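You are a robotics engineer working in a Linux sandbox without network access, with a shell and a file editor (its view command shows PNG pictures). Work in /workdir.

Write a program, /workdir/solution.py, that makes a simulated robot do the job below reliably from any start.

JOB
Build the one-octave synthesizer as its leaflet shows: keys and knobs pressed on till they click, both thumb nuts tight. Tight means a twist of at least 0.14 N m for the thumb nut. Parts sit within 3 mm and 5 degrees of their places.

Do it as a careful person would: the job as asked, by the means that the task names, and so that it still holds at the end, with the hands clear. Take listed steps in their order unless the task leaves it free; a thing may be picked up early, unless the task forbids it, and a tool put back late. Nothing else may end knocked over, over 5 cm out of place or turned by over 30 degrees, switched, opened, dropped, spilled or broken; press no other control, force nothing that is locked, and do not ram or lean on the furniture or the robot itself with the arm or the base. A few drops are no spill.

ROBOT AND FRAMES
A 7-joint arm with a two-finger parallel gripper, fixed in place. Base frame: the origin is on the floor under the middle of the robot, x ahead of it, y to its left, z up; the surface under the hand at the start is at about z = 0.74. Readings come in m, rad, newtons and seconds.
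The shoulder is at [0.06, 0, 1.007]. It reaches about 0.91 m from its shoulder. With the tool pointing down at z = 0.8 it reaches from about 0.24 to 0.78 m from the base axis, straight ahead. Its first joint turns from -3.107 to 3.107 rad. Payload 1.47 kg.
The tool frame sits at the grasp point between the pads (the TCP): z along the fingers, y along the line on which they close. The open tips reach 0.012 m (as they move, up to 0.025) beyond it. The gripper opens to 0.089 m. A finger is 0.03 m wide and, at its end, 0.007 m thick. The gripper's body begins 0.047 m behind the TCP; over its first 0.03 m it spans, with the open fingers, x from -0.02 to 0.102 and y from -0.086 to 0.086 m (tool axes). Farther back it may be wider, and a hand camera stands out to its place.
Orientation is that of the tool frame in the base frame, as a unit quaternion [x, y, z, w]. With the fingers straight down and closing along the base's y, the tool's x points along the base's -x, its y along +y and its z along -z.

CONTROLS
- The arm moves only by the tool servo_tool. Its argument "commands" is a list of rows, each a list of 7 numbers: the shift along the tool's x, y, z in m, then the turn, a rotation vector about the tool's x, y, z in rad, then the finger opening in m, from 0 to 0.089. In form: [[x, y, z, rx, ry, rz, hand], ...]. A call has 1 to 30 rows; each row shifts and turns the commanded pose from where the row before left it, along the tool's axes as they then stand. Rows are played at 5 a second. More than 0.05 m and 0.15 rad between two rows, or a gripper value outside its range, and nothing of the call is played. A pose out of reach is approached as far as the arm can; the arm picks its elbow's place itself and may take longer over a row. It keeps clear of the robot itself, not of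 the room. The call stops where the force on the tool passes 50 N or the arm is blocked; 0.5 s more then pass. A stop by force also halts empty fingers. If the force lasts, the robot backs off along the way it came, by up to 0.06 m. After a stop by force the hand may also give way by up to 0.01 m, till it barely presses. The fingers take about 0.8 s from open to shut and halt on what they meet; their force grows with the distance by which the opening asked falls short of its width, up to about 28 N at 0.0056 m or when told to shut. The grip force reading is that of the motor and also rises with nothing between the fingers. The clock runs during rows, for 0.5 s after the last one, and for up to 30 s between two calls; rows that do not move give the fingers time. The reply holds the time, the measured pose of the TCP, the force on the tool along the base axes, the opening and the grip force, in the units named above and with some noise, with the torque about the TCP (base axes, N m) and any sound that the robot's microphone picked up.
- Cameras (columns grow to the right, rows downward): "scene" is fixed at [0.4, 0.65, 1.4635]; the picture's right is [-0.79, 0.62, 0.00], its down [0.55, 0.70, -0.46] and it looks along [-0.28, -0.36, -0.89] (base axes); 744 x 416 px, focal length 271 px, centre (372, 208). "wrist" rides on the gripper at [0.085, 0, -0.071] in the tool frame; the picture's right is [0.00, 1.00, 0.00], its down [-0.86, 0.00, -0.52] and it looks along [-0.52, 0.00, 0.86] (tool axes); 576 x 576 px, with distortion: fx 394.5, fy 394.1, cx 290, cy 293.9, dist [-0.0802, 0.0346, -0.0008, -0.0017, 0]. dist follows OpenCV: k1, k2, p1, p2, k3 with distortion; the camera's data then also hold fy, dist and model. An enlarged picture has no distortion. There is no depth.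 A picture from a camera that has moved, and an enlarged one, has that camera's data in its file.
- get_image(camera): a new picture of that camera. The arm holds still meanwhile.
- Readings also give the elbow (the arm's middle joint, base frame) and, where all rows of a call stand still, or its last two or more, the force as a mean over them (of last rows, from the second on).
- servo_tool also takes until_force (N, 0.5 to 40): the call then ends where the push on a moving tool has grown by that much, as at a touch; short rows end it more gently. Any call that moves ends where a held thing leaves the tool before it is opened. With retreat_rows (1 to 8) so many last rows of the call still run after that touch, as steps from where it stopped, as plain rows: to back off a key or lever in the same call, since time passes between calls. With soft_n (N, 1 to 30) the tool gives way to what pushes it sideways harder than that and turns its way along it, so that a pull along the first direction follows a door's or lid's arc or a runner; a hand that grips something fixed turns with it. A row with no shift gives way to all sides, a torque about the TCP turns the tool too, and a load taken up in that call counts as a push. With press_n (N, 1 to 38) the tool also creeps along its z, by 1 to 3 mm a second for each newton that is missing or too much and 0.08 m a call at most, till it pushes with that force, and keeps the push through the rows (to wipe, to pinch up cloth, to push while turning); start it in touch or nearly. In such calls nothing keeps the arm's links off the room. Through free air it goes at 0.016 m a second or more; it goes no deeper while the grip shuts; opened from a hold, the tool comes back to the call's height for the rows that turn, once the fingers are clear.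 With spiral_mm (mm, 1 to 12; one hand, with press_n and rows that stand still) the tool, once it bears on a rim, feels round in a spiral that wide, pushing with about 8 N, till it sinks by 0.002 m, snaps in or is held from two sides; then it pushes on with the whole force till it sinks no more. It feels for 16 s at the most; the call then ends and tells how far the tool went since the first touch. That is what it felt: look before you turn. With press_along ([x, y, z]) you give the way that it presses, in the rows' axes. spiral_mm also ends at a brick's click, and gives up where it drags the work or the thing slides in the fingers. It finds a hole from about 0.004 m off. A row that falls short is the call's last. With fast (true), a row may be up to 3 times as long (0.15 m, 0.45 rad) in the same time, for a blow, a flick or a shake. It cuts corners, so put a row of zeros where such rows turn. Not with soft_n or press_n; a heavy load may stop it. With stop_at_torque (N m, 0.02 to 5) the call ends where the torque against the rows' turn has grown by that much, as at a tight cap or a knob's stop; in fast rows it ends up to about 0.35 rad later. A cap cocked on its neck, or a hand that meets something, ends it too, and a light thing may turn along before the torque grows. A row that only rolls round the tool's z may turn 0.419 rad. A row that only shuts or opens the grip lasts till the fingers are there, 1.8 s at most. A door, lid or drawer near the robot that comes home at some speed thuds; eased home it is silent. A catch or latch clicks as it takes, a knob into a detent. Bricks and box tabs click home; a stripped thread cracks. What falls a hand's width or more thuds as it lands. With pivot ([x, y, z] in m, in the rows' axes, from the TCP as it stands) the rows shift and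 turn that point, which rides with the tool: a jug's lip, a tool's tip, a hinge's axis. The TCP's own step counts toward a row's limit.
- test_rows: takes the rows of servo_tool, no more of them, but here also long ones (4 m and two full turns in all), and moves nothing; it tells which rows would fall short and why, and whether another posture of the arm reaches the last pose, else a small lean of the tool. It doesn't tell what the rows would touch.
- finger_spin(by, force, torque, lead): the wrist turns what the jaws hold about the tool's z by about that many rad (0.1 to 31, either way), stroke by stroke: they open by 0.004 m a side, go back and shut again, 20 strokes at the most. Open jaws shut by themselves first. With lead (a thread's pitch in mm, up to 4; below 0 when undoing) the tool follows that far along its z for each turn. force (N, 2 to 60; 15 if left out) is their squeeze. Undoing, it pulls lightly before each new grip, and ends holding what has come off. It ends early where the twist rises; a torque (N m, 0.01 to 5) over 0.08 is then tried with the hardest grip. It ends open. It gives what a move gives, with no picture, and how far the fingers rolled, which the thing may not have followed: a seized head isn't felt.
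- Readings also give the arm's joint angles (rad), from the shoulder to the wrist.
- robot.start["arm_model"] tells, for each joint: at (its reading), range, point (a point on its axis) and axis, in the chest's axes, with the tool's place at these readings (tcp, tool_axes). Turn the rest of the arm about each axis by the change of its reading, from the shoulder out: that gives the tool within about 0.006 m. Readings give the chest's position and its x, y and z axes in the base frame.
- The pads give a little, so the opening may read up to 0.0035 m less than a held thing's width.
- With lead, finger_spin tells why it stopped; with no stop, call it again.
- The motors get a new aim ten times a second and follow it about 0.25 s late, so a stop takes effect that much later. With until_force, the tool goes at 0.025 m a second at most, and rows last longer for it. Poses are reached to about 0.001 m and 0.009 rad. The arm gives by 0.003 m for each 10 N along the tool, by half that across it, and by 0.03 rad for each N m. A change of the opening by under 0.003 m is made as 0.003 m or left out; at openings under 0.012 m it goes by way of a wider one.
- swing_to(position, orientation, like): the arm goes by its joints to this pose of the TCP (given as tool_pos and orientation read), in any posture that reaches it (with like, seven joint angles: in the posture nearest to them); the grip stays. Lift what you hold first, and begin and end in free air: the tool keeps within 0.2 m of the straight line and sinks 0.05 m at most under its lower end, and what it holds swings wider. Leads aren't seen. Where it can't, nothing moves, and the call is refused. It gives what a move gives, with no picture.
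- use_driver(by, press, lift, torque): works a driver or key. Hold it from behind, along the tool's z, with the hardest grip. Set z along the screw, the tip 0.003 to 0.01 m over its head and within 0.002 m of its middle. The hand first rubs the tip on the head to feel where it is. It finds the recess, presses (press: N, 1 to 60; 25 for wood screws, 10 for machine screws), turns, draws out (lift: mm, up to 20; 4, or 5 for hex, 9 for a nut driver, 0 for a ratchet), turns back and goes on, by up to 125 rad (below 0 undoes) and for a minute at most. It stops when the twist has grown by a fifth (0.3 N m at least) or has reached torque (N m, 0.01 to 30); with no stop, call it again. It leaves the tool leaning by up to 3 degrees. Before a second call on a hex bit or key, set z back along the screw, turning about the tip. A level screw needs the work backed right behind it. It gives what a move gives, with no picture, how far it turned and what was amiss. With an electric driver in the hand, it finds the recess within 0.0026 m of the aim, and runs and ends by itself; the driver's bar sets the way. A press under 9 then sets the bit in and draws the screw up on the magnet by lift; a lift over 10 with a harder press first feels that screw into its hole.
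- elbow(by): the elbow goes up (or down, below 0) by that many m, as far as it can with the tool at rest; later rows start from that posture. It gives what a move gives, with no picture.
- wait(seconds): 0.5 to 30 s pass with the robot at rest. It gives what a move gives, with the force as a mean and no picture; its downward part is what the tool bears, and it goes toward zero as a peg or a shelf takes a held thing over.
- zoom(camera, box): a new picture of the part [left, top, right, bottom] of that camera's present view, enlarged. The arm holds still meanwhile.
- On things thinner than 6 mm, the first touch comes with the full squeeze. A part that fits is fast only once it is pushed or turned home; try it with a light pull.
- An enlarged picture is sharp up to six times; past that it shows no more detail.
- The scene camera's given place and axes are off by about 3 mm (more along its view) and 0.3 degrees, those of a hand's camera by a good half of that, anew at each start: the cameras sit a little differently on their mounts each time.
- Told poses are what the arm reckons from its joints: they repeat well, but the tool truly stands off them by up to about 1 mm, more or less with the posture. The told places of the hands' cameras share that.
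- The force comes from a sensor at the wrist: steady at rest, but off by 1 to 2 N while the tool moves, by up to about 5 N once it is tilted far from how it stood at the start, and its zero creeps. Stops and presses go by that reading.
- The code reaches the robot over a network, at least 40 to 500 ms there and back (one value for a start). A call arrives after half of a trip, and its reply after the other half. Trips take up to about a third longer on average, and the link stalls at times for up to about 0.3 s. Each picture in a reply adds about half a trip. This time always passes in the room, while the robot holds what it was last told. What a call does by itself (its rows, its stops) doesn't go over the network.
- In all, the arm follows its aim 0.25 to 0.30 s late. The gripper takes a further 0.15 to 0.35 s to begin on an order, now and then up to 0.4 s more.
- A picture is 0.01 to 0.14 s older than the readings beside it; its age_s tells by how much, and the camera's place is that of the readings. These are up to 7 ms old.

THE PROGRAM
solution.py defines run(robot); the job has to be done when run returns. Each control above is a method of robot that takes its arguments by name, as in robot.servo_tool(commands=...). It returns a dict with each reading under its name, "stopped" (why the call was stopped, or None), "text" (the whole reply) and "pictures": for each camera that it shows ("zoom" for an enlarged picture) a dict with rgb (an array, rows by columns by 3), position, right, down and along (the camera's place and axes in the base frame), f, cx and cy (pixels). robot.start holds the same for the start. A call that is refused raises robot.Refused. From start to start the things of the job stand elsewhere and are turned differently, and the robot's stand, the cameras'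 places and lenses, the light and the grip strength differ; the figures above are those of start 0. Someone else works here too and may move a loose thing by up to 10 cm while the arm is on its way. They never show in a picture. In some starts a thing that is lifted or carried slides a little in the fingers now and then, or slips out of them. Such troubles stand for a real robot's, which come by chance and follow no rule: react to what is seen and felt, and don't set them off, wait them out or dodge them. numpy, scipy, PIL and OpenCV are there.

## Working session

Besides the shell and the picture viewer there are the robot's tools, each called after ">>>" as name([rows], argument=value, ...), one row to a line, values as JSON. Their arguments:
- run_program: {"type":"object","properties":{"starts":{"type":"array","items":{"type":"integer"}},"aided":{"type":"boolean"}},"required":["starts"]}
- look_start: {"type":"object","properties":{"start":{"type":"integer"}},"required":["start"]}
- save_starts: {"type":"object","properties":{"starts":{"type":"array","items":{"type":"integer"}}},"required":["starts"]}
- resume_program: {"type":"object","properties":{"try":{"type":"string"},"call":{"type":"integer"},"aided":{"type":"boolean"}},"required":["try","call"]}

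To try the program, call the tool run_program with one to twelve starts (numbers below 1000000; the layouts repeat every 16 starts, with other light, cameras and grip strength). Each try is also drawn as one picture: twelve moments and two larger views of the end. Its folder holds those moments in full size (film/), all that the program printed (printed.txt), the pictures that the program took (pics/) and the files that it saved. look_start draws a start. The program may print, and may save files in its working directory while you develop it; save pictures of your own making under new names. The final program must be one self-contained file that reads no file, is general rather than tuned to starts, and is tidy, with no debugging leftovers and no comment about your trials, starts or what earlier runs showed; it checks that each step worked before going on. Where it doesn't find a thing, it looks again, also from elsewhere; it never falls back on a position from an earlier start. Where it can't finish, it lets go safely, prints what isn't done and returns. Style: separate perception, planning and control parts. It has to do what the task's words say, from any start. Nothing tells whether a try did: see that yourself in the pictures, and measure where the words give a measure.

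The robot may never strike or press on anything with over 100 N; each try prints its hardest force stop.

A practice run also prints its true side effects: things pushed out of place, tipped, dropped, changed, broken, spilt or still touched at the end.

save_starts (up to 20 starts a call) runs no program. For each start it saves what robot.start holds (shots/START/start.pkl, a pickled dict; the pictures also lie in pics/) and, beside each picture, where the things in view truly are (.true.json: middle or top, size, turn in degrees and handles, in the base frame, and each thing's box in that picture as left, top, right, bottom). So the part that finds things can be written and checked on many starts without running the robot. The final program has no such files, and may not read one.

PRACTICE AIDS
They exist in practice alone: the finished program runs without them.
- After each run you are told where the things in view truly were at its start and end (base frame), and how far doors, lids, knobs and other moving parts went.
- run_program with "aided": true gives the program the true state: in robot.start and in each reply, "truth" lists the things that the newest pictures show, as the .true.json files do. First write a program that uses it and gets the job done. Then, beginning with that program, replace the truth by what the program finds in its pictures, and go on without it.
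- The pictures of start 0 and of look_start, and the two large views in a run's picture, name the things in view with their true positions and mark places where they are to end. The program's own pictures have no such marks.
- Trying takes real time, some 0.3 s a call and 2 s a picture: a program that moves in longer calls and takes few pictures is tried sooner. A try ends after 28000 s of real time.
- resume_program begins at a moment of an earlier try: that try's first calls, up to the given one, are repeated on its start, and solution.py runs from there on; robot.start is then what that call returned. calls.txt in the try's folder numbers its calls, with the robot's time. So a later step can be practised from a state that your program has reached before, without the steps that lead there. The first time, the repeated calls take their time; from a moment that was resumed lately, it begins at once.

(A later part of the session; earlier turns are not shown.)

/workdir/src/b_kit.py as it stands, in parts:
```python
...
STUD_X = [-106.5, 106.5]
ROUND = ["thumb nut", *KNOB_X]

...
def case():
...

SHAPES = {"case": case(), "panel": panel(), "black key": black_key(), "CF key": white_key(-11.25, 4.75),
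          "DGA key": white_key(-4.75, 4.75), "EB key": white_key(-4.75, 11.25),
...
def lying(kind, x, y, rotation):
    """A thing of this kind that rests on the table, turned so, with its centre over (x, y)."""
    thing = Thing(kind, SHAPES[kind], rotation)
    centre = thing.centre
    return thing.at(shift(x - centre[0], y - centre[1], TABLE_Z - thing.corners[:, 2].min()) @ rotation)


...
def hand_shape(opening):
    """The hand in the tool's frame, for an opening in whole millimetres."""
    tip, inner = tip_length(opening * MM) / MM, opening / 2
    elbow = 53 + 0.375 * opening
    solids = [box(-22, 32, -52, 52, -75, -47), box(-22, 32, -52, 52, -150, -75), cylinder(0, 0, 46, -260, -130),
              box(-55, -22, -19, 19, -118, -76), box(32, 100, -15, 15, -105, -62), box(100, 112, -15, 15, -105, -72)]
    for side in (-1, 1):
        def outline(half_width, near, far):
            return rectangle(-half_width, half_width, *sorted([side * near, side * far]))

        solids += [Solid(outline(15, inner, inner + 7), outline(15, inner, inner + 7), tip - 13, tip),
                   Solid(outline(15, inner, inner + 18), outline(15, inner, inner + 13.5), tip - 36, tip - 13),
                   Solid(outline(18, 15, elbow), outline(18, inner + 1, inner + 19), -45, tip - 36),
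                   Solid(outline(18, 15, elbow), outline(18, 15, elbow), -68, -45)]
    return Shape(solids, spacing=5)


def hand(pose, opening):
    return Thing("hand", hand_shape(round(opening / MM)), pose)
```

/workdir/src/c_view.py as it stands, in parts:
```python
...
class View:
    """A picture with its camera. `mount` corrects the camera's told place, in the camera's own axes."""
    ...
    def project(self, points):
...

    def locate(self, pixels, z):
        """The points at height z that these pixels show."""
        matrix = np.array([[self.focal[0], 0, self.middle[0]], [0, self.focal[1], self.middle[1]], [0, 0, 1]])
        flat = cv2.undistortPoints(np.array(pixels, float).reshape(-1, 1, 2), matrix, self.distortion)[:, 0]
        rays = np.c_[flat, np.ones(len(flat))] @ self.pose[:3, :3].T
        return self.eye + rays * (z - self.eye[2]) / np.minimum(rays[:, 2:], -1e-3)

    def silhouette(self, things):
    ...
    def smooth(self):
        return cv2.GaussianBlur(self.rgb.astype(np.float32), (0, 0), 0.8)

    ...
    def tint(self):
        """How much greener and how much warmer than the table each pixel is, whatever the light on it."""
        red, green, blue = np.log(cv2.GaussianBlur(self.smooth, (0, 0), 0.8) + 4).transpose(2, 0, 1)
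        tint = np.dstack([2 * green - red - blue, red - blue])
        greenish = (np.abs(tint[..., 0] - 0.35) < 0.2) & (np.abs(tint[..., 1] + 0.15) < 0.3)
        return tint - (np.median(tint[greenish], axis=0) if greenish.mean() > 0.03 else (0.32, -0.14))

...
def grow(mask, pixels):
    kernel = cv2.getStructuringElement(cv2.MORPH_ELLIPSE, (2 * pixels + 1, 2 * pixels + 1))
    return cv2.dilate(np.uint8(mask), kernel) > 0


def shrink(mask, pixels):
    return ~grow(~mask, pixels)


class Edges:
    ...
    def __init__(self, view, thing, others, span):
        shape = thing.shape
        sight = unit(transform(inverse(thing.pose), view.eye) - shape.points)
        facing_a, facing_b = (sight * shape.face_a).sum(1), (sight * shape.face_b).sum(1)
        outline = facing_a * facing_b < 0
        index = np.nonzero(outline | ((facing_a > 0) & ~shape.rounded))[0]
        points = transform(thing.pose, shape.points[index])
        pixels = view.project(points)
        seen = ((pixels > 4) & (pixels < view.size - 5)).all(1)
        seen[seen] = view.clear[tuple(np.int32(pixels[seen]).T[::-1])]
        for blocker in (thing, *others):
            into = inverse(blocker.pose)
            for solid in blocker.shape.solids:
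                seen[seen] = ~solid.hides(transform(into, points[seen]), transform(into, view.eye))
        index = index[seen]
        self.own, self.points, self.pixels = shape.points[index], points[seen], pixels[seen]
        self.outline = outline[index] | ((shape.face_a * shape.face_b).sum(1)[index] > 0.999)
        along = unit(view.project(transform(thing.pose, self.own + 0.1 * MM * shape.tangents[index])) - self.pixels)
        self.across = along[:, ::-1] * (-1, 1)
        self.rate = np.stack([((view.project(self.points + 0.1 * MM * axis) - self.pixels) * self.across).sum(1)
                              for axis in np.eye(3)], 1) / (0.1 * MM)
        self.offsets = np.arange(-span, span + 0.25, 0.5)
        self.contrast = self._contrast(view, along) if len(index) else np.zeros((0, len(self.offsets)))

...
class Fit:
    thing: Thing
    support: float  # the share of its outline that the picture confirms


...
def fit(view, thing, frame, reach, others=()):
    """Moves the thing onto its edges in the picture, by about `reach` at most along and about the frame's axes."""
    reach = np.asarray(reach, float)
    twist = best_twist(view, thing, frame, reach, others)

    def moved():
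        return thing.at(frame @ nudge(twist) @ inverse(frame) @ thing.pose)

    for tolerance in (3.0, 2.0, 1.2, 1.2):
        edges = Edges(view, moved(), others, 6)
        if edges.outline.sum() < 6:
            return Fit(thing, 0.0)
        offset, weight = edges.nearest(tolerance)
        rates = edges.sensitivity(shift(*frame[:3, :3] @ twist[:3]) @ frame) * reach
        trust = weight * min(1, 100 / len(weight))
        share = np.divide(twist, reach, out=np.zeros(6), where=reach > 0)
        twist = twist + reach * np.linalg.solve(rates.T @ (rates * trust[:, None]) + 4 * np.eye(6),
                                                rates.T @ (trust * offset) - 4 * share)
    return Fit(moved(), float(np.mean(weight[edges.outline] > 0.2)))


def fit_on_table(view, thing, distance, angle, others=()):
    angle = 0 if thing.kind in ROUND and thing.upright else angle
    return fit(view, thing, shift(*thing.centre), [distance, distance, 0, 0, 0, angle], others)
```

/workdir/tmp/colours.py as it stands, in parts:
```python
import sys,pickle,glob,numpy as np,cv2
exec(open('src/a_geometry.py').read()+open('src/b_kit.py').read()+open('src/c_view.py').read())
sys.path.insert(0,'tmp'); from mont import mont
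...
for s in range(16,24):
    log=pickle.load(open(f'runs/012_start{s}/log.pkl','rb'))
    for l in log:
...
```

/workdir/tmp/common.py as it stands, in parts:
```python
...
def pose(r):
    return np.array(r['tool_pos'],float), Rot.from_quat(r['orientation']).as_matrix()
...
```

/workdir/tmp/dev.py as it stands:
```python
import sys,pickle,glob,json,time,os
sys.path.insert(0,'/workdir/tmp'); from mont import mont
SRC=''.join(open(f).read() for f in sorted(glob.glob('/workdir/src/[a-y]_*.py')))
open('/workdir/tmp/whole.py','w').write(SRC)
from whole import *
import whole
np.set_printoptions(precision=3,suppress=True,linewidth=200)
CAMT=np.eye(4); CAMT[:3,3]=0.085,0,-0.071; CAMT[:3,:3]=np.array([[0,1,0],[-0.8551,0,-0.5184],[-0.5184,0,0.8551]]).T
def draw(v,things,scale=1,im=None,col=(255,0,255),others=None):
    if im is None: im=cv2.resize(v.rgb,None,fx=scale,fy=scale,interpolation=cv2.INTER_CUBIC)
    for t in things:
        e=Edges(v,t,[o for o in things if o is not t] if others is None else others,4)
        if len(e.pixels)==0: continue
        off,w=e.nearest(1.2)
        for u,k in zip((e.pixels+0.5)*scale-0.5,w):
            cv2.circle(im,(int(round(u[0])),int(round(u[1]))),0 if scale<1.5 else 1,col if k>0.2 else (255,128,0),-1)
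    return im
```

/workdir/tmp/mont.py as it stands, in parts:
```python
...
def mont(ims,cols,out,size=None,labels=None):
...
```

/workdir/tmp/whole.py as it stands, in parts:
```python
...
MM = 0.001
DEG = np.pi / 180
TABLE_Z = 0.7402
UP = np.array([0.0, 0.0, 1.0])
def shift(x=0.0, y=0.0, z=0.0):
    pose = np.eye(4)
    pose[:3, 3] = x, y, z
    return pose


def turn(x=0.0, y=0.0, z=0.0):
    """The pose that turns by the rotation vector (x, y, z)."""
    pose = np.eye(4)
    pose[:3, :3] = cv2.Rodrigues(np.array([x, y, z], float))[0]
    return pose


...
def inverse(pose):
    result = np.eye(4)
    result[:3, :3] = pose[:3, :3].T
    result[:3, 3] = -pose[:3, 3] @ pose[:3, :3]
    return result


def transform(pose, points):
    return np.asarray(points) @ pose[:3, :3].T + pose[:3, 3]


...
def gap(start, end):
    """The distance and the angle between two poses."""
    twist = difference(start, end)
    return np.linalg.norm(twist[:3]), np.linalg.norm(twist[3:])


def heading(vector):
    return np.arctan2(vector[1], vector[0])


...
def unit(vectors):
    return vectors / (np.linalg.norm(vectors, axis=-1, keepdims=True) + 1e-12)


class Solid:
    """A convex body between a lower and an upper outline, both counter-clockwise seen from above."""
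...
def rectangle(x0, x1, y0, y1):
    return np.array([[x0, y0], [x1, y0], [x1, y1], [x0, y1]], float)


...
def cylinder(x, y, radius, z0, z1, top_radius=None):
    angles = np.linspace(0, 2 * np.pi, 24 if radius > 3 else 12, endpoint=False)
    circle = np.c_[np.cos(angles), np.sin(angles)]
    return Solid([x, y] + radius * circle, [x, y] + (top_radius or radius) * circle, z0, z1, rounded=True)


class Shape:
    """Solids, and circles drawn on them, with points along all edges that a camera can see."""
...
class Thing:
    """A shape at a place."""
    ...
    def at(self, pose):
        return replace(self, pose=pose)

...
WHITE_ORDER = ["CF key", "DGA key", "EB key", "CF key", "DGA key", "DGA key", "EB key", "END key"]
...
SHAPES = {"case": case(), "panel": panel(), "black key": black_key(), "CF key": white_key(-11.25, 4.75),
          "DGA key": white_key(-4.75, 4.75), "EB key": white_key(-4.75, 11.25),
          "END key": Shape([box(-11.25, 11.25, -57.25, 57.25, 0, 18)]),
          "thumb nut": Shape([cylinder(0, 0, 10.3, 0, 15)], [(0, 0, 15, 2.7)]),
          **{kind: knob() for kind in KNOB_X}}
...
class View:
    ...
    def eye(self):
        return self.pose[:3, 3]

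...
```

View /workdir/tmp/m.png

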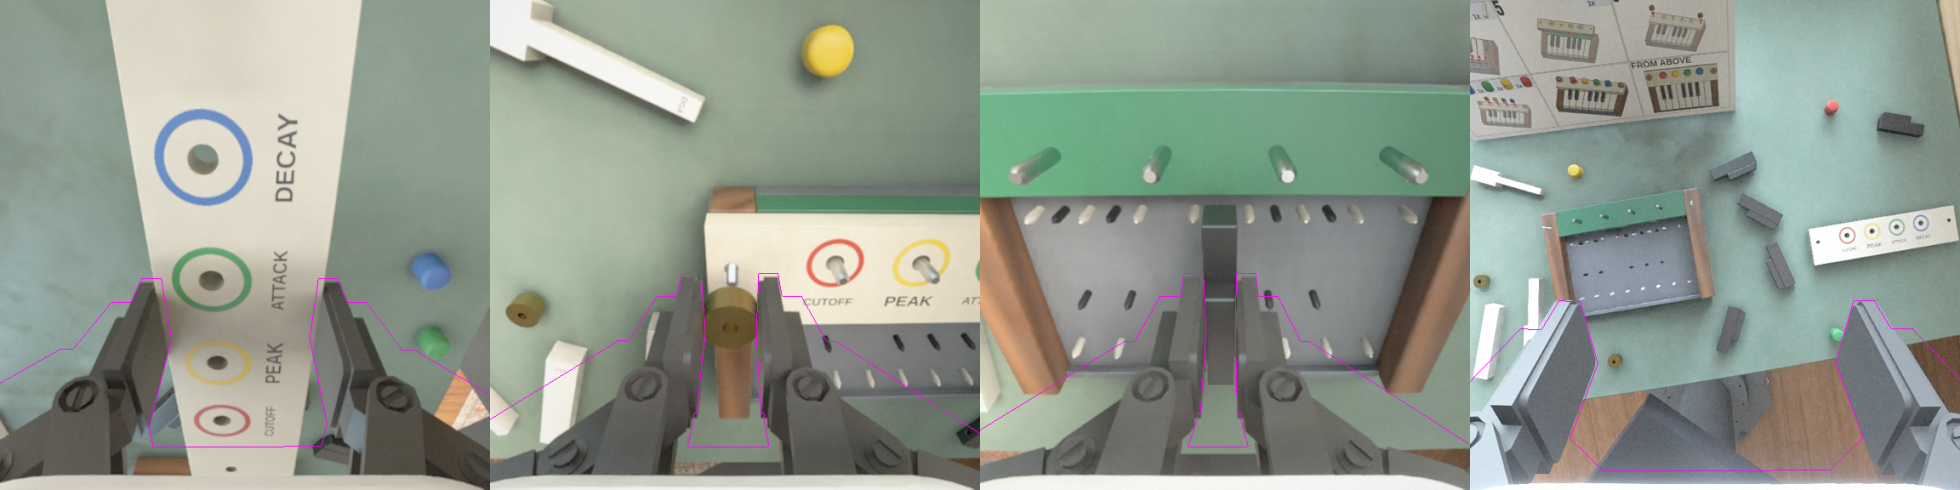

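```bash
cd /workdir && sed -i 's/Solid(outline(15, inner, inner + 18), outline(15, inner, inner + 13.5), tip - 36, tip - 13)/Solid(outline(14, inner, inner + 18), outline(14, inner, inner + 13.5), tip - 36, tip - 13)/; s/Solid(outline(18, 15, elbow), outline(18, inner + 1, inner + 19), -45, tip - 36)/Solid(outline(16, 15, elbow), outline(15, inner + 1, inner + 19), -45, tip - 36)/; s/Solid(outline(18, 15, elbow), outline(18, 15, elbow), -68, -45)/Solid(outline(16, 15, elbow), outline(16, 15, elbow), -68, -45)/' src/b_kit.py && cat > src/d_find.py <<'EOF'
class Table:
    """A map of the table top within the arm's reach, made from pictures from above."""

    CELL = 0.005
    SIZE = 440

    def __init__(self, views):
        points = self.points(np.indices((self.SIZE, self.SIZE)).transpose(2, 1, 0))
        seen, bare = np.zeros((2, self.SIZE, self.SIZE), bool)
        for view in views:
            pixels = np.float32(view.project(points))
            seen |= cv2.remap(np.uint8(view.clear), pixels, None, cv2.INTER_NEAREST) > 0
            bare |= cv2.remap(np.uint8(view.clear & view.bare), pixels, None, cv2.INTER_NEAREST) > 0
        bare = largest_region(grow(shrink(bare, 2), 2))
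        self.outline = cv2.convexHull(cv2.findNonZero(np.uint8(bare)))[:, 0]
        self.top = cv2.fillConvexPoly(np.zeros(bare.shape, np.uint8), self.outline, 1) > 0
        self.covered = self.top & seen & ~bare
        self.room = ndimage.distance_transform_edt(self.top & seen) * self.CELL

    def points(self, cells):
        flat = (np.asarray(cells) - self.SIZE / 2) * self.CELL
        return np.concatenate([flat, np.full_like(flat[..., :1], TABLE_Z)], -1)

    def cells(self, points):
        return np.clip(np.int32(np.round(np.asarray(points)[..., :2] / self.CELL + self.SIZE / 2)), 0, self.SIZE - 1)

    def margin(self, points):
        """How far the points are inside the table's edge."""
        return self.room[tuple(self.cells(points).T[::-1])]

    def mask(self, view):
        """The pixels of a view that look at the table."""
        corners = self.points(self.outline)
        rim = np.linspace(corners, np.roll(corners, -1, 0), 20, axis=1).reshape(-1, 3)
        return cv2.fillPoly(np.zeros(view.rgb.shape[:2], np.uint8), [np.int32(view.project(rim))], 1) > 0

    def find_leaflet(self, case):
        """The room that the leaflet takes up: it leans back from the front edge of the largest covered patch."""
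        covered = np.uint8(self.covered)
        cv2.fillConvexPoly(covered, cv2.convexHull(self.cells(case.corners)), 0)
        patch = largest_region(grow(shrink(covered > 0, 8), 8))
        if patch.sum() * self.CELL ** 2 < 0.02:
            return None
        inside = self.points(cv2.findNonZero(np.uint8(patch))[:, 0])
        corners = self.points(cv2.approxPolyDP(cv2.convexHull(self.cells(inside)), 1.5, True)[:, 0])
        sides = np.roll(corners, -1, 0) - corners
        front = np.argmax(np.cross(UP, sides) @ unit(inside.mean(0) - case.centre))
        frame = shift(*corners[front]) @ turn(z=heading(sides[front]))
        x, y, _ = transform(inverse(frame), inside).T / MM
        left, right, foot = x[y < 50].min() - 10, x[y < 50].max() + 10, y.min() - 3
        wedge = Solid(rectangle(left, right, foot, 300), rectangle(left, right, foot + LEAFLET_LEAN * 420, 300), 0, 420)
        return Thing("leaflet", Shape([wedge], spacing=12), frame)


def largest_region(mask):
    labels, count = ndimage.label(mask)
    return labels == 1 + np.bincount(labels.ravel(), minlength=2)[1:].argmax() if count else mask


def rests(kind):
    """The ways in which a thing of this kind can lie on the table."""
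    if kind == "black key":
        return [np.eye(4), turn(y=90 * DEG), turn(y=-90 * DEG)]
    return [np.eye(4)]


def match_silhouette(view, evidence, pixel, span, thing):
    """Slides the thing's silhouette over the half-size evidence round a pixel; gives the best gain and pose."""
    anchor = view.project(thing.centre)
    outlines = [(view.project(transform(thing.pose, solid.corners)) - anchor) / 2 for solid in thing.shape.solids[:5]]
    radius = int(np.abs(np.vstack(outlines)).max()) + 1
    template = np.zeros((2 * radius + 1,) * 2, np.uint8)
    for outline in outlines:
        cv2.fillConvexPoly(template, cv2.convexHull(np.int32((outline + radius) * 16)), 1, shift=4)
    window = cv2.getRectSubPix(evidence, (2 * (radius + span) + 1,) * 2, tuple(map(float, pixel // 2 + 1)))
    _, gain, _, place = cv2.minMaxLoc(cv2.matchTemplate(window, np.float32(template), cv2.TM_CCORR))
    centre = view.locate(2 * (pixel // 2 + place - span) + 0.5, thing.centre[2])[0]
    return 4 * gain, thing.at(shift(*centre - thing.centre) @ thing.pose)


def guesses(view, evidence, blob, kinds):
    """The kinds and poses whose silhouettes cover most of a blob, the best first."""
    pixels = np.argwhere(blob)[:, ::-1]
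    pixel = np.int32(pixels.mean(0))
    span = int(np.abs(pixels - pixel).max() / 2) + 2
    x, y, _ = view.locate(pixel, TABLE_Z + 0.01)[0]
    half = np.pad(cv2.resize(np.float32(evidence), None, fx=0.5, fy=0.5, interpolation=cv2.INTER_AREA), 1)
    found = []
    for kind in kinds:
        for rest in rests(kind):
            if view.silhouette([lying(kind, x, y, rest)]).sum() > 3 * len(pixels):
                continue
            yaws = np.arange(0, 360, 360 if kind in ROUND and rest[2, 2] > 0.9 else 7.5) * DEG
            tried = [match_silhouette(view, half, pixel, span, lying(kind, x, y, turn(z=yaw) @ rest)) for yaw in yaws]
            gains = np.array([gain for gain, _ in tried])
            found += [tried[i] for i in np.nonzero(gains >= ndimage.maximum_filter1d(gains, 7, mode="wrap"))[0]]
    found.sort(key=lambda item: -item[0])
    return [thing for gain, thing in found[:8] if gain > 0.8 * found[0][0]]


def round_kind(view, thing):
    """Names a knob or a nut by its colour; None if it has the colour of neither."""
    inside = shrink(view.silhouette([thing]), 1) & view.clear
    green, warm = np.median(view.tint[inside], axis=0)
    return green, warm


def find_things(view, table, known, kinds):
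    """The things of these kinds that lie on the table in a view from above, apart from the known ones."""
    usable = view.clear & shrink(table.mask(view), 3) & ~grow(view.silhouette(known), 3)
    left = usable & ~view.bare
    smallest = 0.5 * np.pi * (0.0094 * view.focal[0] / (view.eye[2] - TABLE_Z)) ** 2
    found = []
    while (blob := largest_region(grow(shrink(left, 1), 1))).sum() > smallest:
        evidence = np.where(grow(blob, 2), 1.0 * left, 0) - (usable & view.bare)
        best, best_merit = None, 0
        for guess in guesses(view, evidence, blob, kinds):
            result = fit_on_table(view, guess, 0.006, 6 * DEG)
            inside = view.silhouette([result.thing])
            merit = (inside & left).sum() - 2 * (inside & usable & view.bare).sum()
            if merit > 0.6 * (inside & usable).sum() and merit * (1 + result.support) > best_merit:
                best, best_merit = result, merit * (1 + result.support)
        inside = view.silhouette([best.thing]) if best else blob
        if best and best.support > 0.5 and (inside & usable).sum() > 0.7 * inside.sum():
            found.append(best)
        left &= ~(grow(inside, 3) if (inside & blob).any() else blob)
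    return found


EOF
sed -i 's/^ROUND = .*/&\nLEAFLET_LEAN = 0.2/' src/b_kit.py
cat > tmp/t2.py <<'EOF'
from dev import *
ims=[]
for s in eval(sys.argv[1]):
    log=pickle.load(open(glob.glob(f'runs/012_start{s}/log.pkl')[0],'rb'))
    vs=[]
    for l in log:
        v=View(l['pic'],np.eye(4)); v.hand=hand(v.told@inverse(CAMT),0.089); vs.append(v)
    t0=time.time(); T=Table(vs)
    cs=[f for v in vs for f in find_things(v,T,[],['case'])]; print(s,'case',[(round(f.support,2),f.thing.centre[:2],round(heading(f.thing.pose[:,0])/DEG,1)) for f in cs],time.time()-t0)
    c=max(cs,key=lambda f:f.support).thing; L=T.find_leaflet(c); print('  leaflet',L.shape.low,L.shape.high,heading(L.pose[:,0])/DEG)
    for v in vs:
        if T.mask(v).mean()<0.25: continue
        fs=find_things(v,T,[c,L],['panel','black key','CF key','DGA key','EB key','END key','thumb nut'])
        im=draw(v,[f.thing for f in fs]+[c,L]); m=T.mask(v); im[m&~shrink(m,1)]=(255,255,0)
        for f in fs:
            u=v.project(f.thing.centre); txt=f.thing.kind[:3]+' %.2f'%f.support
            if f.thing.kind in ROUND: txt='%.2f %.2f'%round_kind(v,f.thing)
            cv2.putText(im,txt,(int(u[0])-20,int(u[1])),0,0.42,(0,0,255) if 'key' in f.thing.kind and 'bl' not in txt else (255,255,0),1,cv2.LINE_AA)
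        ims.append(im[:480])
    print('  time',time.time()-t0)
mont(ims,3,'tmp/m.png')
EOF
python3 tmp/t2.py "[16,18]"
```

```text
16 case [(0.89, array([0.353, 0.368]), np.float64(-45.2)), (0.93, array([0.355, 0.368]), np.float64(-45.2)), (0.6, array([0.644, 0.101]), np.float64(134.7))] 3.7407822608947754
  leaflet [-0.048 -0.005  0.   ] [0.401 0.3   0.42 ] -48.366460663429805
  time 14.291621446609497
18 case [(0.92, array([0.463, 0.331]), np.float64(-45.2)), (0.55, array([0.675, 0.53 ]), np.float64(135.3)), (0.91, array([0.459, 0.333]), np.float64(-45.0)), (0.51, array([0.85 , 0.409]), np.float64(-134.6)), (0.87, array([0.459, 0.336]), np.float64(-44.9)), (0.59, array([0.859, 0.404]), np.float64(45.2))] 3.3109569549560547
  leaflet [-0.045 -0.006  0.   ] [0.393 0.3   0.42 ] -43.8542371618249
  time 12.121157169342041
```

View /workdir/tmp/m.png

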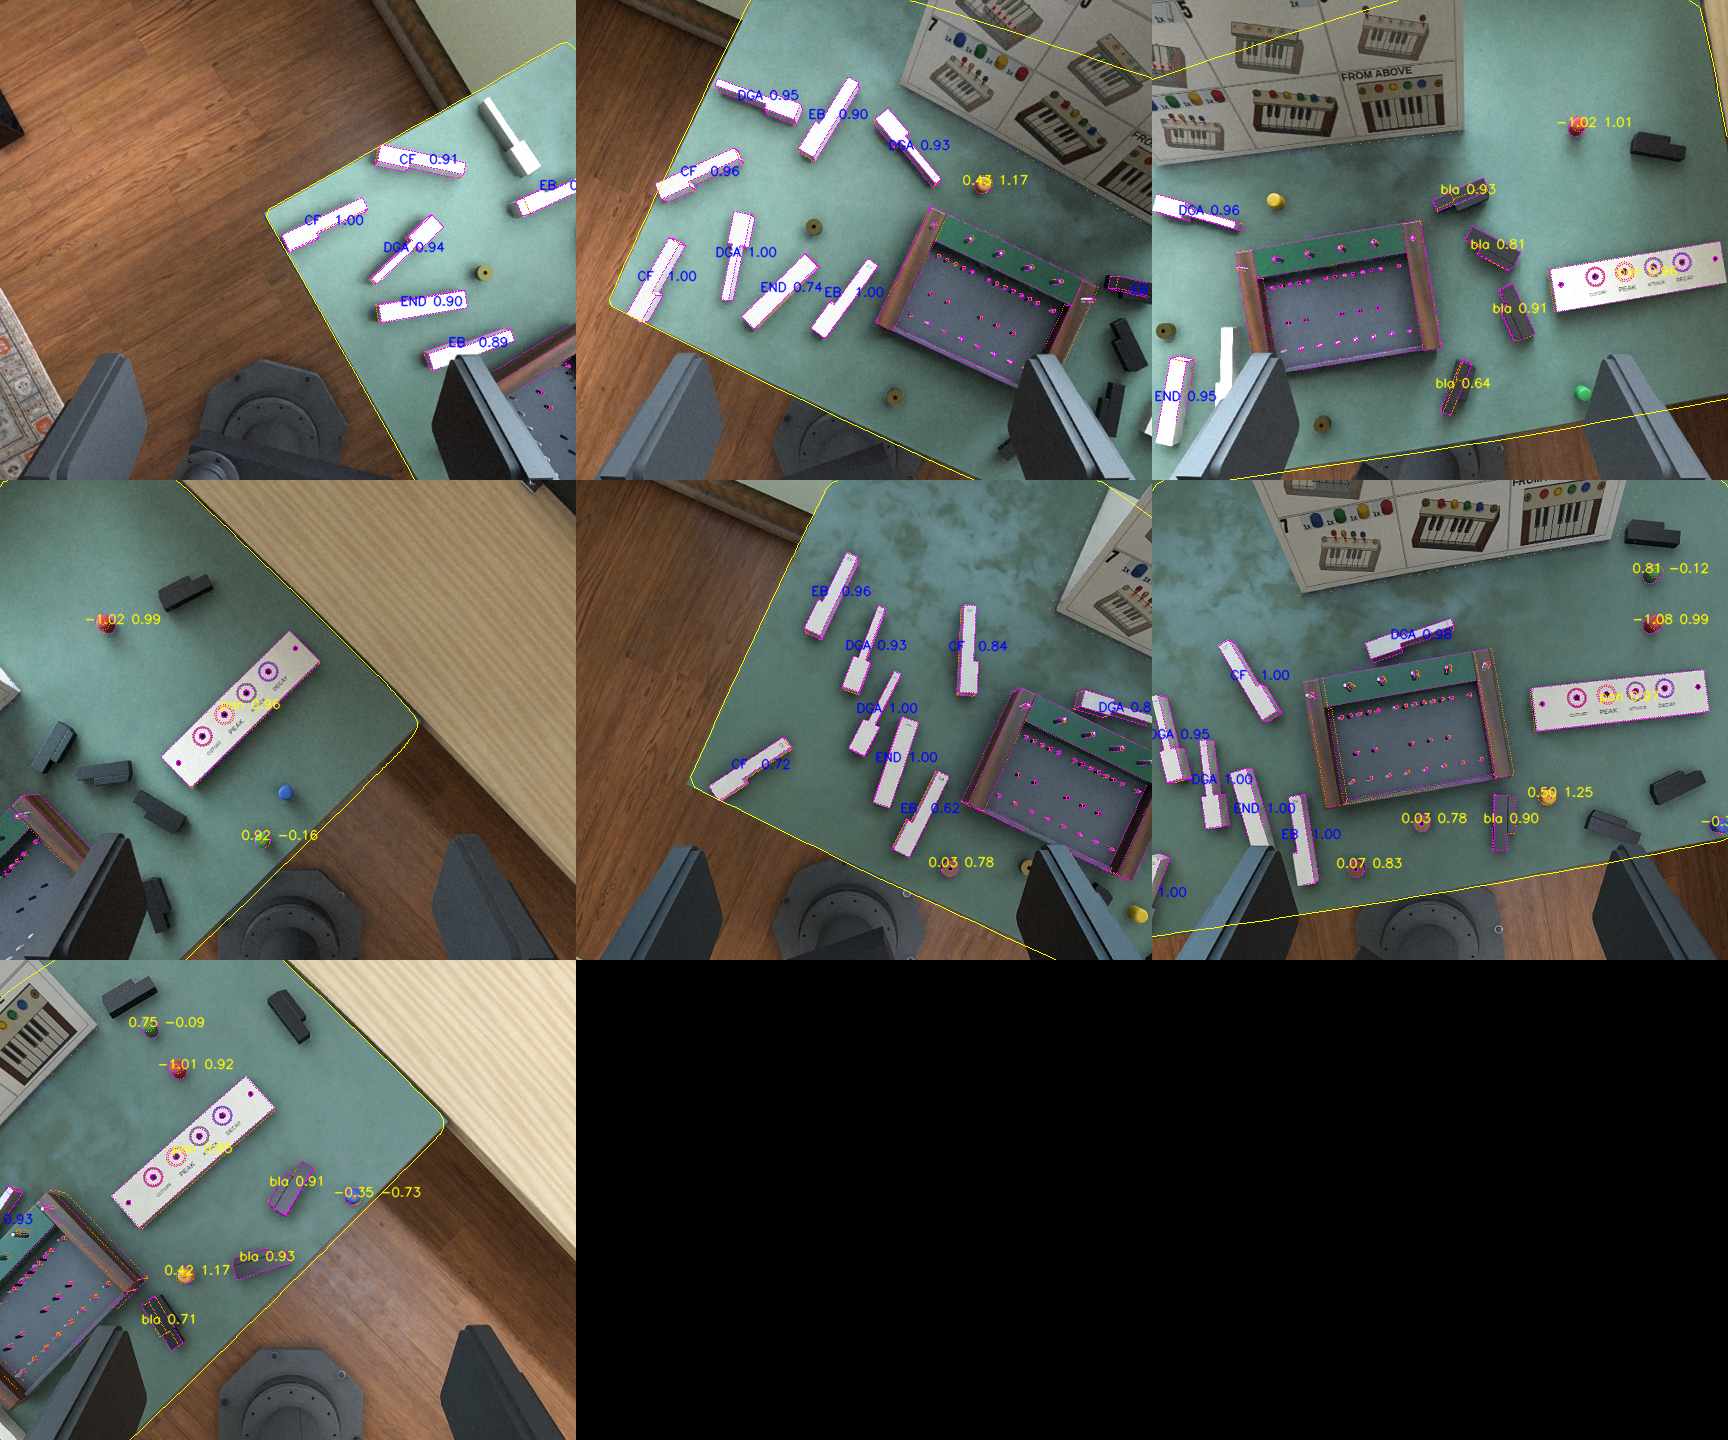

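```bash
cd /workdir && python3 - <<'EOF'
s=open('src/c_view.py').read()
s=s.replace("np.log(cv2.GaussianBlur(self.smooth, (0, 0), 0.8) + 4).transpose(2, 0, 1)","cv2.GaussianBlur(np.log(np.float32(self.rgb) + 4), (0, 0), 1.0).transpose(2, 0, 1)")
open('src/c_view.py','w').write(s)
s=open('src/d_find.py').read()
a=s.index('def round_kind'); 
s=s[:a]+'''def colour_features(view, thing):
    inside = shrink(view.silhouette([thing]), 1) & view.clear
    around = grow(inside, 20) & ~grow(inside, 6) & view.bare
    if inside.sum() < 10 or around.sum() < 10:
        return None
    brightness = np.log(np.percentile(view.smooth[inside].max(1), 70) / np.median(view.smooth[around].max(1)))
    return np.r_[np.median(view.tint[inside], axis=0), brightness]


def colour_fits(view, thing):
    """Tells whether the picture has the thing's colour where the thing should be."""
    features = colour_features(view, thing)
    if features is None:
        return False
    green, warm, brightness = features
    nearest = min(TINTS, key=lambda name: np.hypot(*(np.subtract(TINTS[name], (green, warm)))))
    if thing.kind in ROUND:
        return nearest == thing.kind
    return nearest == "grey" and {"black key": brightness < 0.45, "case": True}.get(thing.kind, brightness > 0)


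def find_things(view, table, known, kinds):
    """The things of these kinds that lie on the table in a view from above, apart from the known ones."""
    usable = view.clear & shrink(table.mask(view), 2) & ~grow(view.silhouette(known), 2)
    left, empty = usable & ~view.bare, usable & shrink(view.bare, 1)
    smallest = 0.4 * np.pi * (0.0094 * view.focal[0] / (view.eye[2] - TABLE_Z)) ** 2
    found = []
    while (blob := largest_region(grow(shrink(left, 1), 1))).sum() > smallest:
        evidence = 1.0 * (grow(blob, 2) & left) - empty
        best, best_merit = None, 0
        for guess in guesses(view, evidence, blob, kinds):
            result = fit_on_table(view, guess, 0.006, 6 * DEG)
            inside = view.silhouette([result.thing])
            merit = (inside & left).sum() - (inside & empty).sum()
            if merit > 0.45 * (inside & usable).sum() and merit * (1 + result.support) > best_merit:
                best, best_merit = result, merit * (1 + result.support)
        inside = view.silhouette([best.thing]) if best else blob
        if best and best.support > 0.5 and (inside & usable).sum() > 0.6 * inside.sum():
            best.seen = (inside & usable).sum() / inside.sum() * np.all(view.shows(best.thing.corners))
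            found.append(best)
        left &= ~(grow(inside, 3) if (inside & blob).any() else blob)
    return found


'''
s=s.replace('''    found.sort(key=lambda item: -item[0])
    return [thing for gain, thing in found[:8] if gain > 0.8 * found[0][0]]
''','''    found.sort(key=lambda item: -item[0])
    return [thing for gain, thing in found[:12] if gain > 0.8 * found[0][0] and colour_fits(view, thing)]
''')
s=s.replace('''def largest_region''','''# Colours as View.tint measures them.
TINTS = {"grey": (-0.27, 0.08), "thumb nut": (0.05, 0.7), "red knob": (-1.0, 1.0), "yellow knob": (0.45, 1.25),
         "green knob": (0.8, -0.12), "blue knob": (-0.35, -0.75)}


def largest_region''')
open('src/d_find.py','w').write(s)
s=open('src/c_view.py').read()
s=s.replace('''    def locate(self''','''    def shows(self, points, border=2):
        pixels = self.project(points)
        return ((pixels > border) & (pixels < self.size - 1 - border)).all(-1)

    def locate(self''')
s=s.replace('''        seen = ((pixels > 4) & (pixels < view.size - 5)).all(1)
''','''        seen = view.shows(points, 4)
''')
open('src/c_view.py','w').write(s)
EOF
cat > tmp/t2.py <<'EOF'
from dev import *
ims=[]; feats={}
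KINDS=[k for k in SHAPES if k!='case']
for s in eval(sys.argv[1]):
    log=pickle.load(open(glob.glob(f'runs/01?_start{s}/log.pkl')[0],'rb'))
    vs=[]; truth={}
    for l in log:
        v=View(l['pic'],np.eye(4)); v.hand=hand(v.told@inverse(CAMT),0.089); vs.append(v)
        for t in l['r']['truth']: truth[tuple(t['centre'])]=t
    t0=time.time(); T=Table(vs)
    cs=[f for v in vs for f in find_things(v,T,[],['case'])]
    c=max(cs,key=lambda f:f.support).thing; L=T.find_leaflet(c)
    allf=[]
    for v in vs:
        if T.mask(v).mean()<0.1: continue
        fs=[f for f in find_things(v,T,[c,L],KINDS) if f.seen>0.85]; allf+=fs
        im=draw(v,[f.thing for f in fs])
        for f in fs:
            u=v.project(f.thing.centre); txt=f.thing.kind[:3]+' %.2f'%f.support
            cf=colour_features(v,f.thing)
            if cf is not None: feats.setdefault(f.thing.kind,[]).append(np.r_[cf,f.support])
            cv2.putText(im,txt,(int(u[0])-20,int(u[1])),0,0.42,(0,0,255) if 'key' in f.thing.kind and 'bl' not in txt else (255,255,0),1,cv2.LINE_AA)
        ims.append(im[:480])
    groups=[]
    for f in allf:
        for g in groups:
            if np.linalg.norm(g[0].thing.centre[:2]-f.thing.centre[:2])<0.015: g.append(f); break
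        else: groups.append([f])
    bad=[[(f.thing.kind,round(f.support,2),round(heading(f.thing.pose[:,1])/DEG),round(f.thing.pose[2,0])) for f in g] for g in groups if len({f.thing.kind for f in g})>1 or (g[0].thing.kind not in ROUND+['END key'] and max(gap(g[0].thing.pose,f.thing.pose)[1] for f in g)>0.1)]
    from collections import Counter
    cnt=Counter(max(g,key=lambda f:f.support).thing.kind for g in groups); want=Counter(WHITE_ORDER+['black key']*5+['panel','thumb nut']+ROUND)
    print(s,'case',[round(f.support,2) for f in cs],'leaflet w %.3f'%(L.shape.high[0]-L.shape.low[0]),'missing',dict(want-cnt),'extra',dict(cnt-want),'bad',bad,'single',sum(len(g)==1 for g in groups),'t %.0f'%(time.time()-t0))
for k,f in feats.items(): print(k,np.min(f,0),np.median(f,0),np.max(f,0))
mont(ims[:9],3,'tmp/m.png')
EOF
python3 tmp/t2.py "range(16,24)"
```

```text
16 case [0.89, 0.93, 0.6] leaflet w 0.449 missing {} extra {} bad [] single 7 t 19
17 case [0.89, 0.51, 0.88, 0.88] leaflet w 0.448 missing {} extra {} bad [[('black key', 0.75, -141, 0), ('black key', 0.73, -141, 1), ('black key', 0.98, -141, 1)]] single 5 t 21
18 case [0.92, 0.55, 0.91, 0.53, 0.87, 0.59] leaflet w 0.437 missing {} extra {} bad [] single 7 t 19
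19 case [0.96, 0.94, 0.89] leaflet w 0.437 missing {} extra {} bad [[('black key', 1.0, 20, 1), ('black key', 0.93, 19, 1), ('black key', 0.69, -169, 0)]] single 5 t 19
20 case [0.91, 0.97] leaflet w 0.446 missing {} extra {} bad [[('yellow knob', 0.89, 90, 0), ('thumb nut', 0.71, 90, 0)], [('black key', 0.87, 157, 0), ('black key', 0.98, 156, 1)]] single 4 t 21
21 case [0.87, 0.85, 0.8] leaflet w 0.437 missing {} extra {} bad [[('black key', 0.79, -92, 0), ('black key', 1.0, -92, 1)]] single 4 t 21
22 case [0.62, 0.95, 0.9] leaflet w 0.441 missing {} extra {} bad [[('black key', 0.68, -152, 0), ('black key', 1.0, -146, 1)]] single 4 t 21Traceback (most recent call last):
  File "/workdir/tmp/t2.py", line 16, in <module>
    fs=[f for f in find_things(v,T,[c,L],KINDS) if f.seen>0.85]; allf+=fs
                   ~~~~~~~~~~~^^^^^^^^^^^^^^^^^
  File "/workdir/tmp/whole.py", line 582, in find_things
    usable = view.clear & shrink(table.mask(view), 2) & ~grow(view.silhouette(known), 2)
                                                              ~~~~~~~~~~~~~~~^^^^^^^
  File "/workdir/tmp/whole.py", line 309, in silhouette
    for solid in thing.shape.solids:
                 ^^^^^^^^^^^
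AttributeError: 'NoneType' object has no attribute 'shape'
```

```bash
cd /workdir && python3 - <<'EOF'
s=open('src/d_find.py').read()
s=s.replace("merit * (1 + result.support) > best_merit:\n                best, best_merit = result, merit * (1 + result.support)","merit * result.support ** 2 > best_merit:\n                best, best_merit = result, merit * result.support ** 2")
s=s.replace("gain > 0.8 * found[0][0]","gain > 0.7 * found[0][0]")
s=s.replace('''    return np.r_[np.median(view.tint[inside], axis=0), brightness]
''','''    top = thing.pose @ shift(z=thing.shape.high[2])
    core, face = (view.silhouette([Thing("disc", Shape([cylinder(0, 0, radius, -0.1, 0)], spacing=50), top)]) for radius in (3.5, 8))
    hole = np.percentile(view.smooth[core, 0], 10) / np.median(view.smooth[face, 0]) if core.sum() > 3 else 1
    return np.r_[np.median(view.tint[inside], axis=0), brightness, hole]
''').replace("green, warm, brightness = features","green, warm, brightness, hole = features")
s=s.replace("shrink(covered > 0, 8), 8))\n        if patch.sum() * self.CELL ** 2 < 0.02","shrink(covered > 0, 6), 6))\n        if patch.sum() * self.CELL ** 2 < 0.015")
open('src/d_find.py','w').write(s)
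EOF
sed -i 's/find_things(v,T,\[c,L\],KINDS)/find_things(v,T,[c]+[L]*bool(L),KINDS)/; s/%(L.shape.high\[0\]-L.shape.low\[0\])/%(L.shape.high[0]-L.shape.low[0] if L else 0)/' tmp/t2.py; python3 tmp/t2.py "[20,23,17,19,21,22,16,18]"
```

```text
20 case [0.91, 0.97] leaflet w 0.449 missing {} extra {} bad [[('CF key', 0.79, 99, 0), ('DGA key', 0.98, 99, 0)], [('yellow knob', 0.89, 90, 0), ('thumb nut', 0.71, 90, 0)]] single 4 t 27
23 case [0.69, 0.82, 0.79] leaflet w 0.358 missing {'black key': 1} extra {} bad [[('EB key', 0.62, -178, 0), ('EB key', 0.77, 4, 0)]] single 6 t 27
17 case [0.89, 0.51, 0.88, 0.88] leaflet w 0.448 missing {} extra {} bad [[('END key', 0.71, -130, 0), ('EB key', 1.0, 50, 0)], [('DGA key', 0.65, 52, 0), ('CF key', 0.95, 50, 0)]] single 5 t 25
19 case [0.96, 0.94, 0.89] leaflet w 0.438 missing {} extra {} bad [[('black key', 1.0, 20, 1), ('black key', 0.93, 19, 1), ('black key', 0.69, -169, 0)]] single 5 t 21
21 case [0.87, 0.85, 0.8] leaflet w 0.437 missing {} extra {} bad [[('CF key', 0.93, 10, 0), ('END key', 0.79, -171, 0)]] single 4 t 21
22 case [0.62, 0.95, 0.9] leaflet w 0.441 missing {} extra {} bad [[('DGA key', 0.75, 3, 0), ('EB key', 1.0, 4, 0)]] single 4 t 22
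16 case [0.89, 0.93, 0.65] leaflet w 0.450 missing {} extra {} bad [] single 7 t 24
18 case [0.92, 0.55, 0.91, 0.53, 0.87, 0.59] leaflet w 0.438 missing {} extra {} bad [[('CF key', 0.93, 13, 0), ('END key', 0.82, -167, 0)], [('END key', 0.72, -136, 0), ('EB key', 1.0, 44, 0)]] single 7 t 23
END key [-0.34   0.078  0.339  0.97   0.714] [-0.277  0.173  0.573  0.997  0.968] [-0.257  0.206  0.896  0.999  1.   ]
CF key [-0.342  0.076  0.241  0.933  0.565] [-0.284  0.135  0.436  0.991  0.961] [-0.246  0.223  0.727  1.004  1.   ]
EB key [-0.34   0.079  0.3    0.941  0.617] [-0.282  0.156  0.615  0.978  0.997] [-0.267  0.216  0.938  1.     1.   ]
DGA key [-0.335  0.078  0.302  0.977  0.654] [-0.278  0.139  0.625  1.015  0.95 ] [-0.227  0.211  0.796  1.058  1.   ]
red knob [-1.127  0.894  0.241  0.989  0.963] [-1.071  0.994  0.329  1.02   1.   ] [-1.023  1.093  0.672  1.051  1.   ]
yellow knob [0.334 0.98  0.427 0.999 0.741] [0.508 1.197 0.539 1.011 0.964] [0.667 1.29  0.662 1.034 1.   ]
panel [-0.338  0.085  0.338  0.979  0.779] [-0.252  0.187  0.6    0.997  0.873] [-0.238  0.224  0.858  0.999  1.   ]
black key [-0.347 -0.267 -1.003  0.483  0.596] [-0.28   0.051 -0.497  0.944  0.991] [-0.167  0.184  0.329  1.001  1.   ]
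thumb nut [ 0.034  0.468 -0.645  0.264  0.712] [0.099 0.727 0.145 0.416 0.913] [0.369 0.844 0.75  0.998 1.   ]
blue knob [-0.36  -0.898  0.278  0.813  0.75 ] [-0.319 -0.751  0.343  0.94   0.982] [-0.271 -0.681  0.513  0.982  1.   ]
green knob [ 0.661 -0.163  0.134  0.879  0.643] [ 0.787 -0.118  0.18   0.941  1.   ] [ 0.965 -0.065  0.399  0.985  1.   ]
```

```bash
cd /workdir && cat > tmp/t3.py <<'EOF'
from dev import *
ims=[]
def case_(s,name,near):
    log=pickle.load(open(glob.glob(f'runs/01?_start{s}/log.pkl')[0],'rb'))
    vs=[]
    for l in log:
        v=View(l['pic'],np.eye(4)); v.hand=hand(v.told@inverse(CAMT),0.089); vs.append(v)
    T=Table(vs); P=np.r_[near,0.75]
    for v in vs:
        if not v.shows(P,40): continue
        u=v.project(P).astype(int)
        usable=v.clear&shrink(T.mask(v),2); left=usable&~v.bare; empty=usable&shrink(v.bare,1)
        lab,n=ndimage.label(grow(shrink(left,1),1)); blob=lab==lab[u[1],u[0]]
        if lab[u[1],u[0]]==0: continue
        ev=1.0*(grow(blob,2)&left)-empty
        gs=guesses(v,ev,blob,[k for k in SHAPES if k!='case'])
        out=[]
        for g in gs:
            r=fit_on_table(v,g,0.006,6*DEG); ins=v.silhouette([r.thing]); m=(ins&left).sum()-(ins&empty).sum()
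            out.append((g.kind[:3],round(heading(g.pose[:,1])/DEG),round(g.pose[2,0]),int(m),round(r.support,2)))
            if g.kind==name and len(ims)<12:
                im=draw(v,[g],3,col=(0,255,255)); im=draw(v,[r.thing],3,im); ims.append(im[max(0,u[1]*3-160):u[1]*3+160,max(0,u[0]*3-160):u[0]*3+160])
        print(s,out)
case_(17,'EB key',[0.19,0.593]); case_(22,'EB key',[0.532,0.185]); case_(21,'CF key',[0.092,0.519])
mont(ims,6,'tmp/m.png')
EOF
python3 tmp/t3.py
```

```text
17 [('CF ', 45, 0, 1323, 0.64), ('EB ', 52, 0, 1405, 0.63), ('END', -135, 0, 1187, 0.71), ('END', 45, 0, 1187, 0.71), ('CF ', -135, 0, 1127, 0.66), ('DGA', 45, 0, 1166, 0.61), ('EB ', -128, 0, 1151, 0.5), ('DGA', -135, 0, 807, 0.49)]
17 [('EB ', 52, 0, 1616, 1.0), ('CF ', 45, 0, 1426, 0.73), ('DGA', 45, 0, 1353, 0.68), ('END', -135, 0, 1445, 0.88), ('END', 45, 0, 1452, 0.87), ('CF ', -135, 0, 1330, 0.74), ('EB ', -128, 0, 1300, 0.82), ('DGA', -135, 0, 1041, 0.68)]
22 [('CF ', 0, 0, 1401, 0.69), ('EB ', 7, 0, 1512, 0.68), ('CF ', 180, 0, 1216, 0.65), ('END', 180, 0, 1282, 0.7), ('END', 0, 0, 1282, 0.7), ('DGA', 0, 0, 1254, 0.75), ('EB ', -172, 0, 1223, 0.62), ('DGA', 180, 0, 887, 0.52)]
22 [('CF ', 0, 0, 1610, 0.74), ('EB ', 7, 0, 1702, 1.0), ('DGA', 0, 0, 1459, 0.92), ('END', 180, 0, 1497, 0.88), ('END', 0, 0, 1497, 0.88), ('CF ', 180, 0, 1422, 0.78), ('EB ', 180, 0, 1410, 0.78), ('DGA', 180, 0, 1198, 0.74)]
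21 [('CF ', 7, 0, 1472, 0.93), ('EB ', 15, 0, 1377, 0.71), ('EB ', -165, 0, 1141, 0.71), ('END', -165, 0, 1243, 0.86), ('END', 15, 0, 1243, 0.86), ('DGA', 15, 0, 1203, 0.68), ('CF ', -172, 0, 1179, 0.72)]
21 [('CF ', 7, 0, 1598, 0.64), ('EB ', 15, 0, 1497, 0.56), ('EB ', -165, 0, 1298, 0.61), ('DGA', 15, 0, 1354, 0.56), ('END', -165, 0, 1388, 0.79), ('END', 15, 0, 1388, 0.79), ('CF ', -172, 0, 1341, 0.48), ('DGA', -165, 0, 948, 0.39)]
```

View /workdir/tmp/m.png

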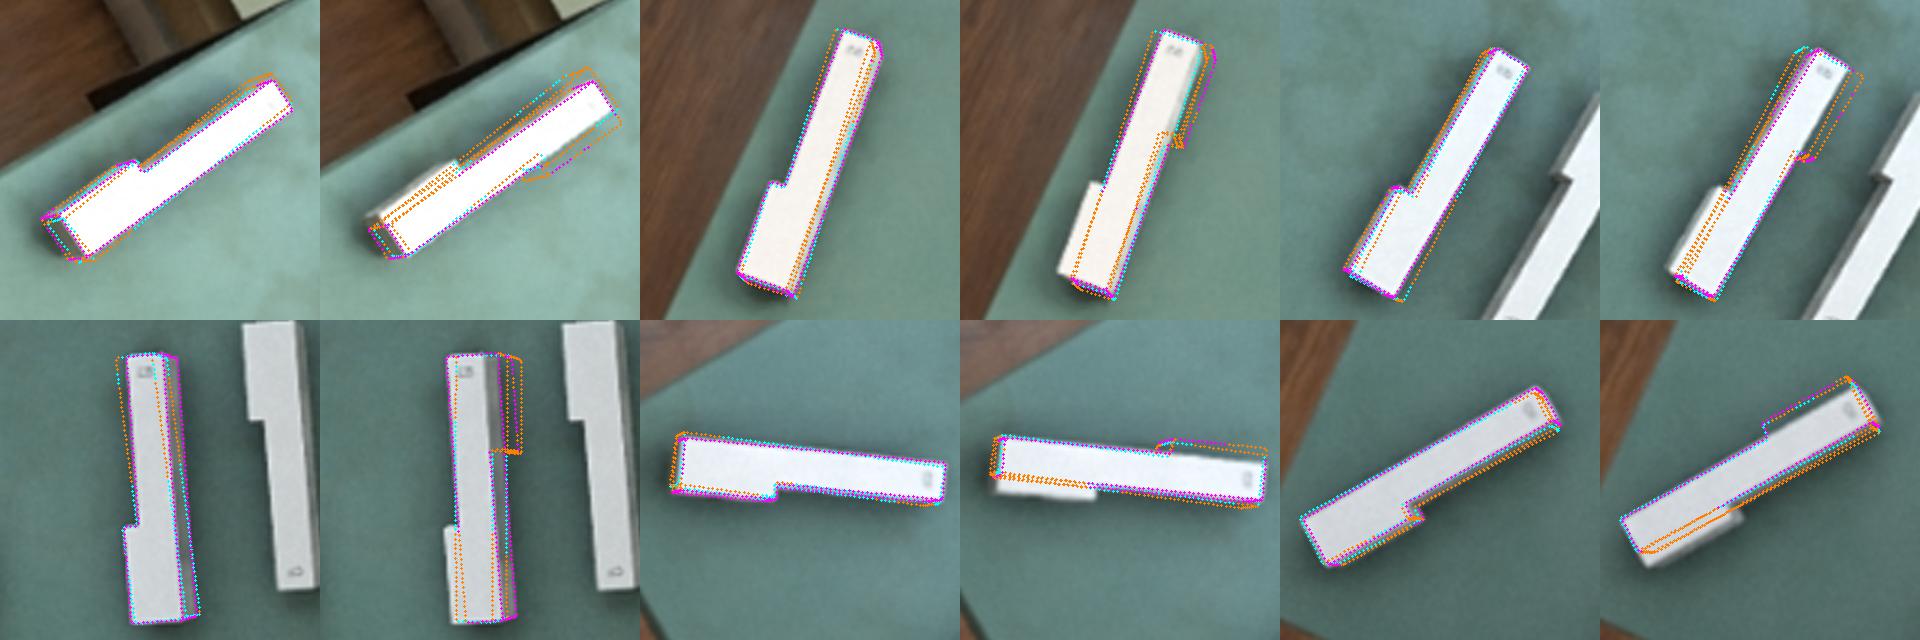

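```bash
cd /workdir && python3 - <<'EOF'
s=open('src/d_find.py').read()
s=s.replace("merit * result.support ** 2","merit * (1 + result.support)").replace("best.support > 0.5","best.support > 0.4")
s=s.replace('''    if thing.kind in ROUND:
        return nearest == thing.kind
''','''    if nearest in ("thumb nut", "yellow knob") and thing.upright:
        nearest = "thumb nut" if hole < 0.8 or warm < 0.6 else "yellow knob" if brightness > 0.3 else nearest
    if thing.kind in ROUND:
        return nearest == thing.kind
''')
open('src/d_find.py','w').write(s)
s=open('src/c_view.py').read()
s=s.replace("float(np.mean(weight[edges.outline] > 0.2))","float(np.mean(weight > 0.2))").replace("the share of its outline that","the share of its edges that")
open('src/c_view.py','w').write(s)
EOF
python3 tmp/t2.py "[23,20,17,19,21,22,16,18]"
```

```text
23 case [0.72, 0.85, 0.8] leaflet w 0.358 missing {'DGA key': 1, 'black key': 1} extra {'EB key': 1} bad [] single 6 t 25
20 case [0.89, 0.95] leaflet w 0.449 missing {} extra {} bad [] single 4 t 26
17 case [0.87, 0.41, 0.92, 0.46, 0.84, 0.43] leaflet w 0.448 missing {} extra {} bad [] single 5 t 26
19 case [0.94, 0.46, 0.41, 0.93, 0.46, 0.9] leaflet w 0.438 missing {} extra {} bad [[('black key', 0.99, 20, 1), ('black key', 0.91, 19, 1), ('black key', 0.51, -169, 0)]] single 5 t 23
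21 case [0.84, 0.45, 0.81, 0.43, 0.79] leaflet w 0.437 missing {} extra {} bad [] single 4 t 24
22 case [0.47, 0.93, 0.89] leaflet w 0.441 missing {} extra {} bad [] single 4 t 25
16 case [0.89, 0.93, 0.41, 0.48] leaflet w 0.450 missing {} extra {} bad [] single 7 t 23
18 case [0.89, 0.43, 0.41, 0.89, 0.54, 0.85, 0.53] leaflet w 0.438 missing {} extra {} bad [] single 7 t 24
END key [-0.34   0.078  0.339  0.986  0.752] [-0.278  0.165  0.49   0.997  0.976] [-0.257  0.201  0.896  0.999  1.   ]
CF key [-0.342  0.076  0.241  0.933  0.663] [-0.28   0.138  0.497  0.991  0.916] [-0.246  0.223  0.742  0.999  1.   ]
EB key [-0.34   0.08   0.3    0.941  0.654] [-0.279  0.148  0.615  0.98   0.937] [-0.267  0.216  0.938  1.017  1.   ]
DGA key [-0.335  0.078  0.302  0.977  0.721] [-0.28   0.139  0.591  1.015  0.95 ] [-0.227  0.211  0.796  1.058  1.   ]
thumb nut [ 0.034  0.468 -0.645  0.264  0.812] [0.099 0.722 0.116 0.412 0.937] [0.166 0.844 0.75  0.653 1.   ]
panel [-0.338  0.085  0.338  0.979  0.807] [-0.252  0.187  0.6    0.997  0.889] [-0.238  0.224  0.858  0.999  1.   ]
black key [-0.347 -0.267 -1.003  0.483  0.506] [-0.28   0.051 -0.497  0.944  0.964] [-0.167  0.184  0.329  1.001  1.   ]
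red knob [-1.127  0.894  0.241  0.989  0.784] [-1.071  0.994  0.329  1.02   0.865] [-1.023  1.093  0.672  1.051  0.962]
green knob [ 0.661 -0.163  0.134  0.879  0.692] [ 0.787 -0.118  0.18   0.941  0.932] [ 0.965 -0.065  0.399  0.985  1.   ]
blue knob [-0.36  -0.898  0.278  0.813  0.75 ] [-0.319 -0.751  0.343  0.94   0.921] [-0.271 -0.681  0.513  0.982  0.981]
yellow knob [0.334 0.866 0.422 0.999 0.745] [0.495 1.177 0.539 1.007 0.788] [0.667 1.29  0.662 1.034 0.962]
```

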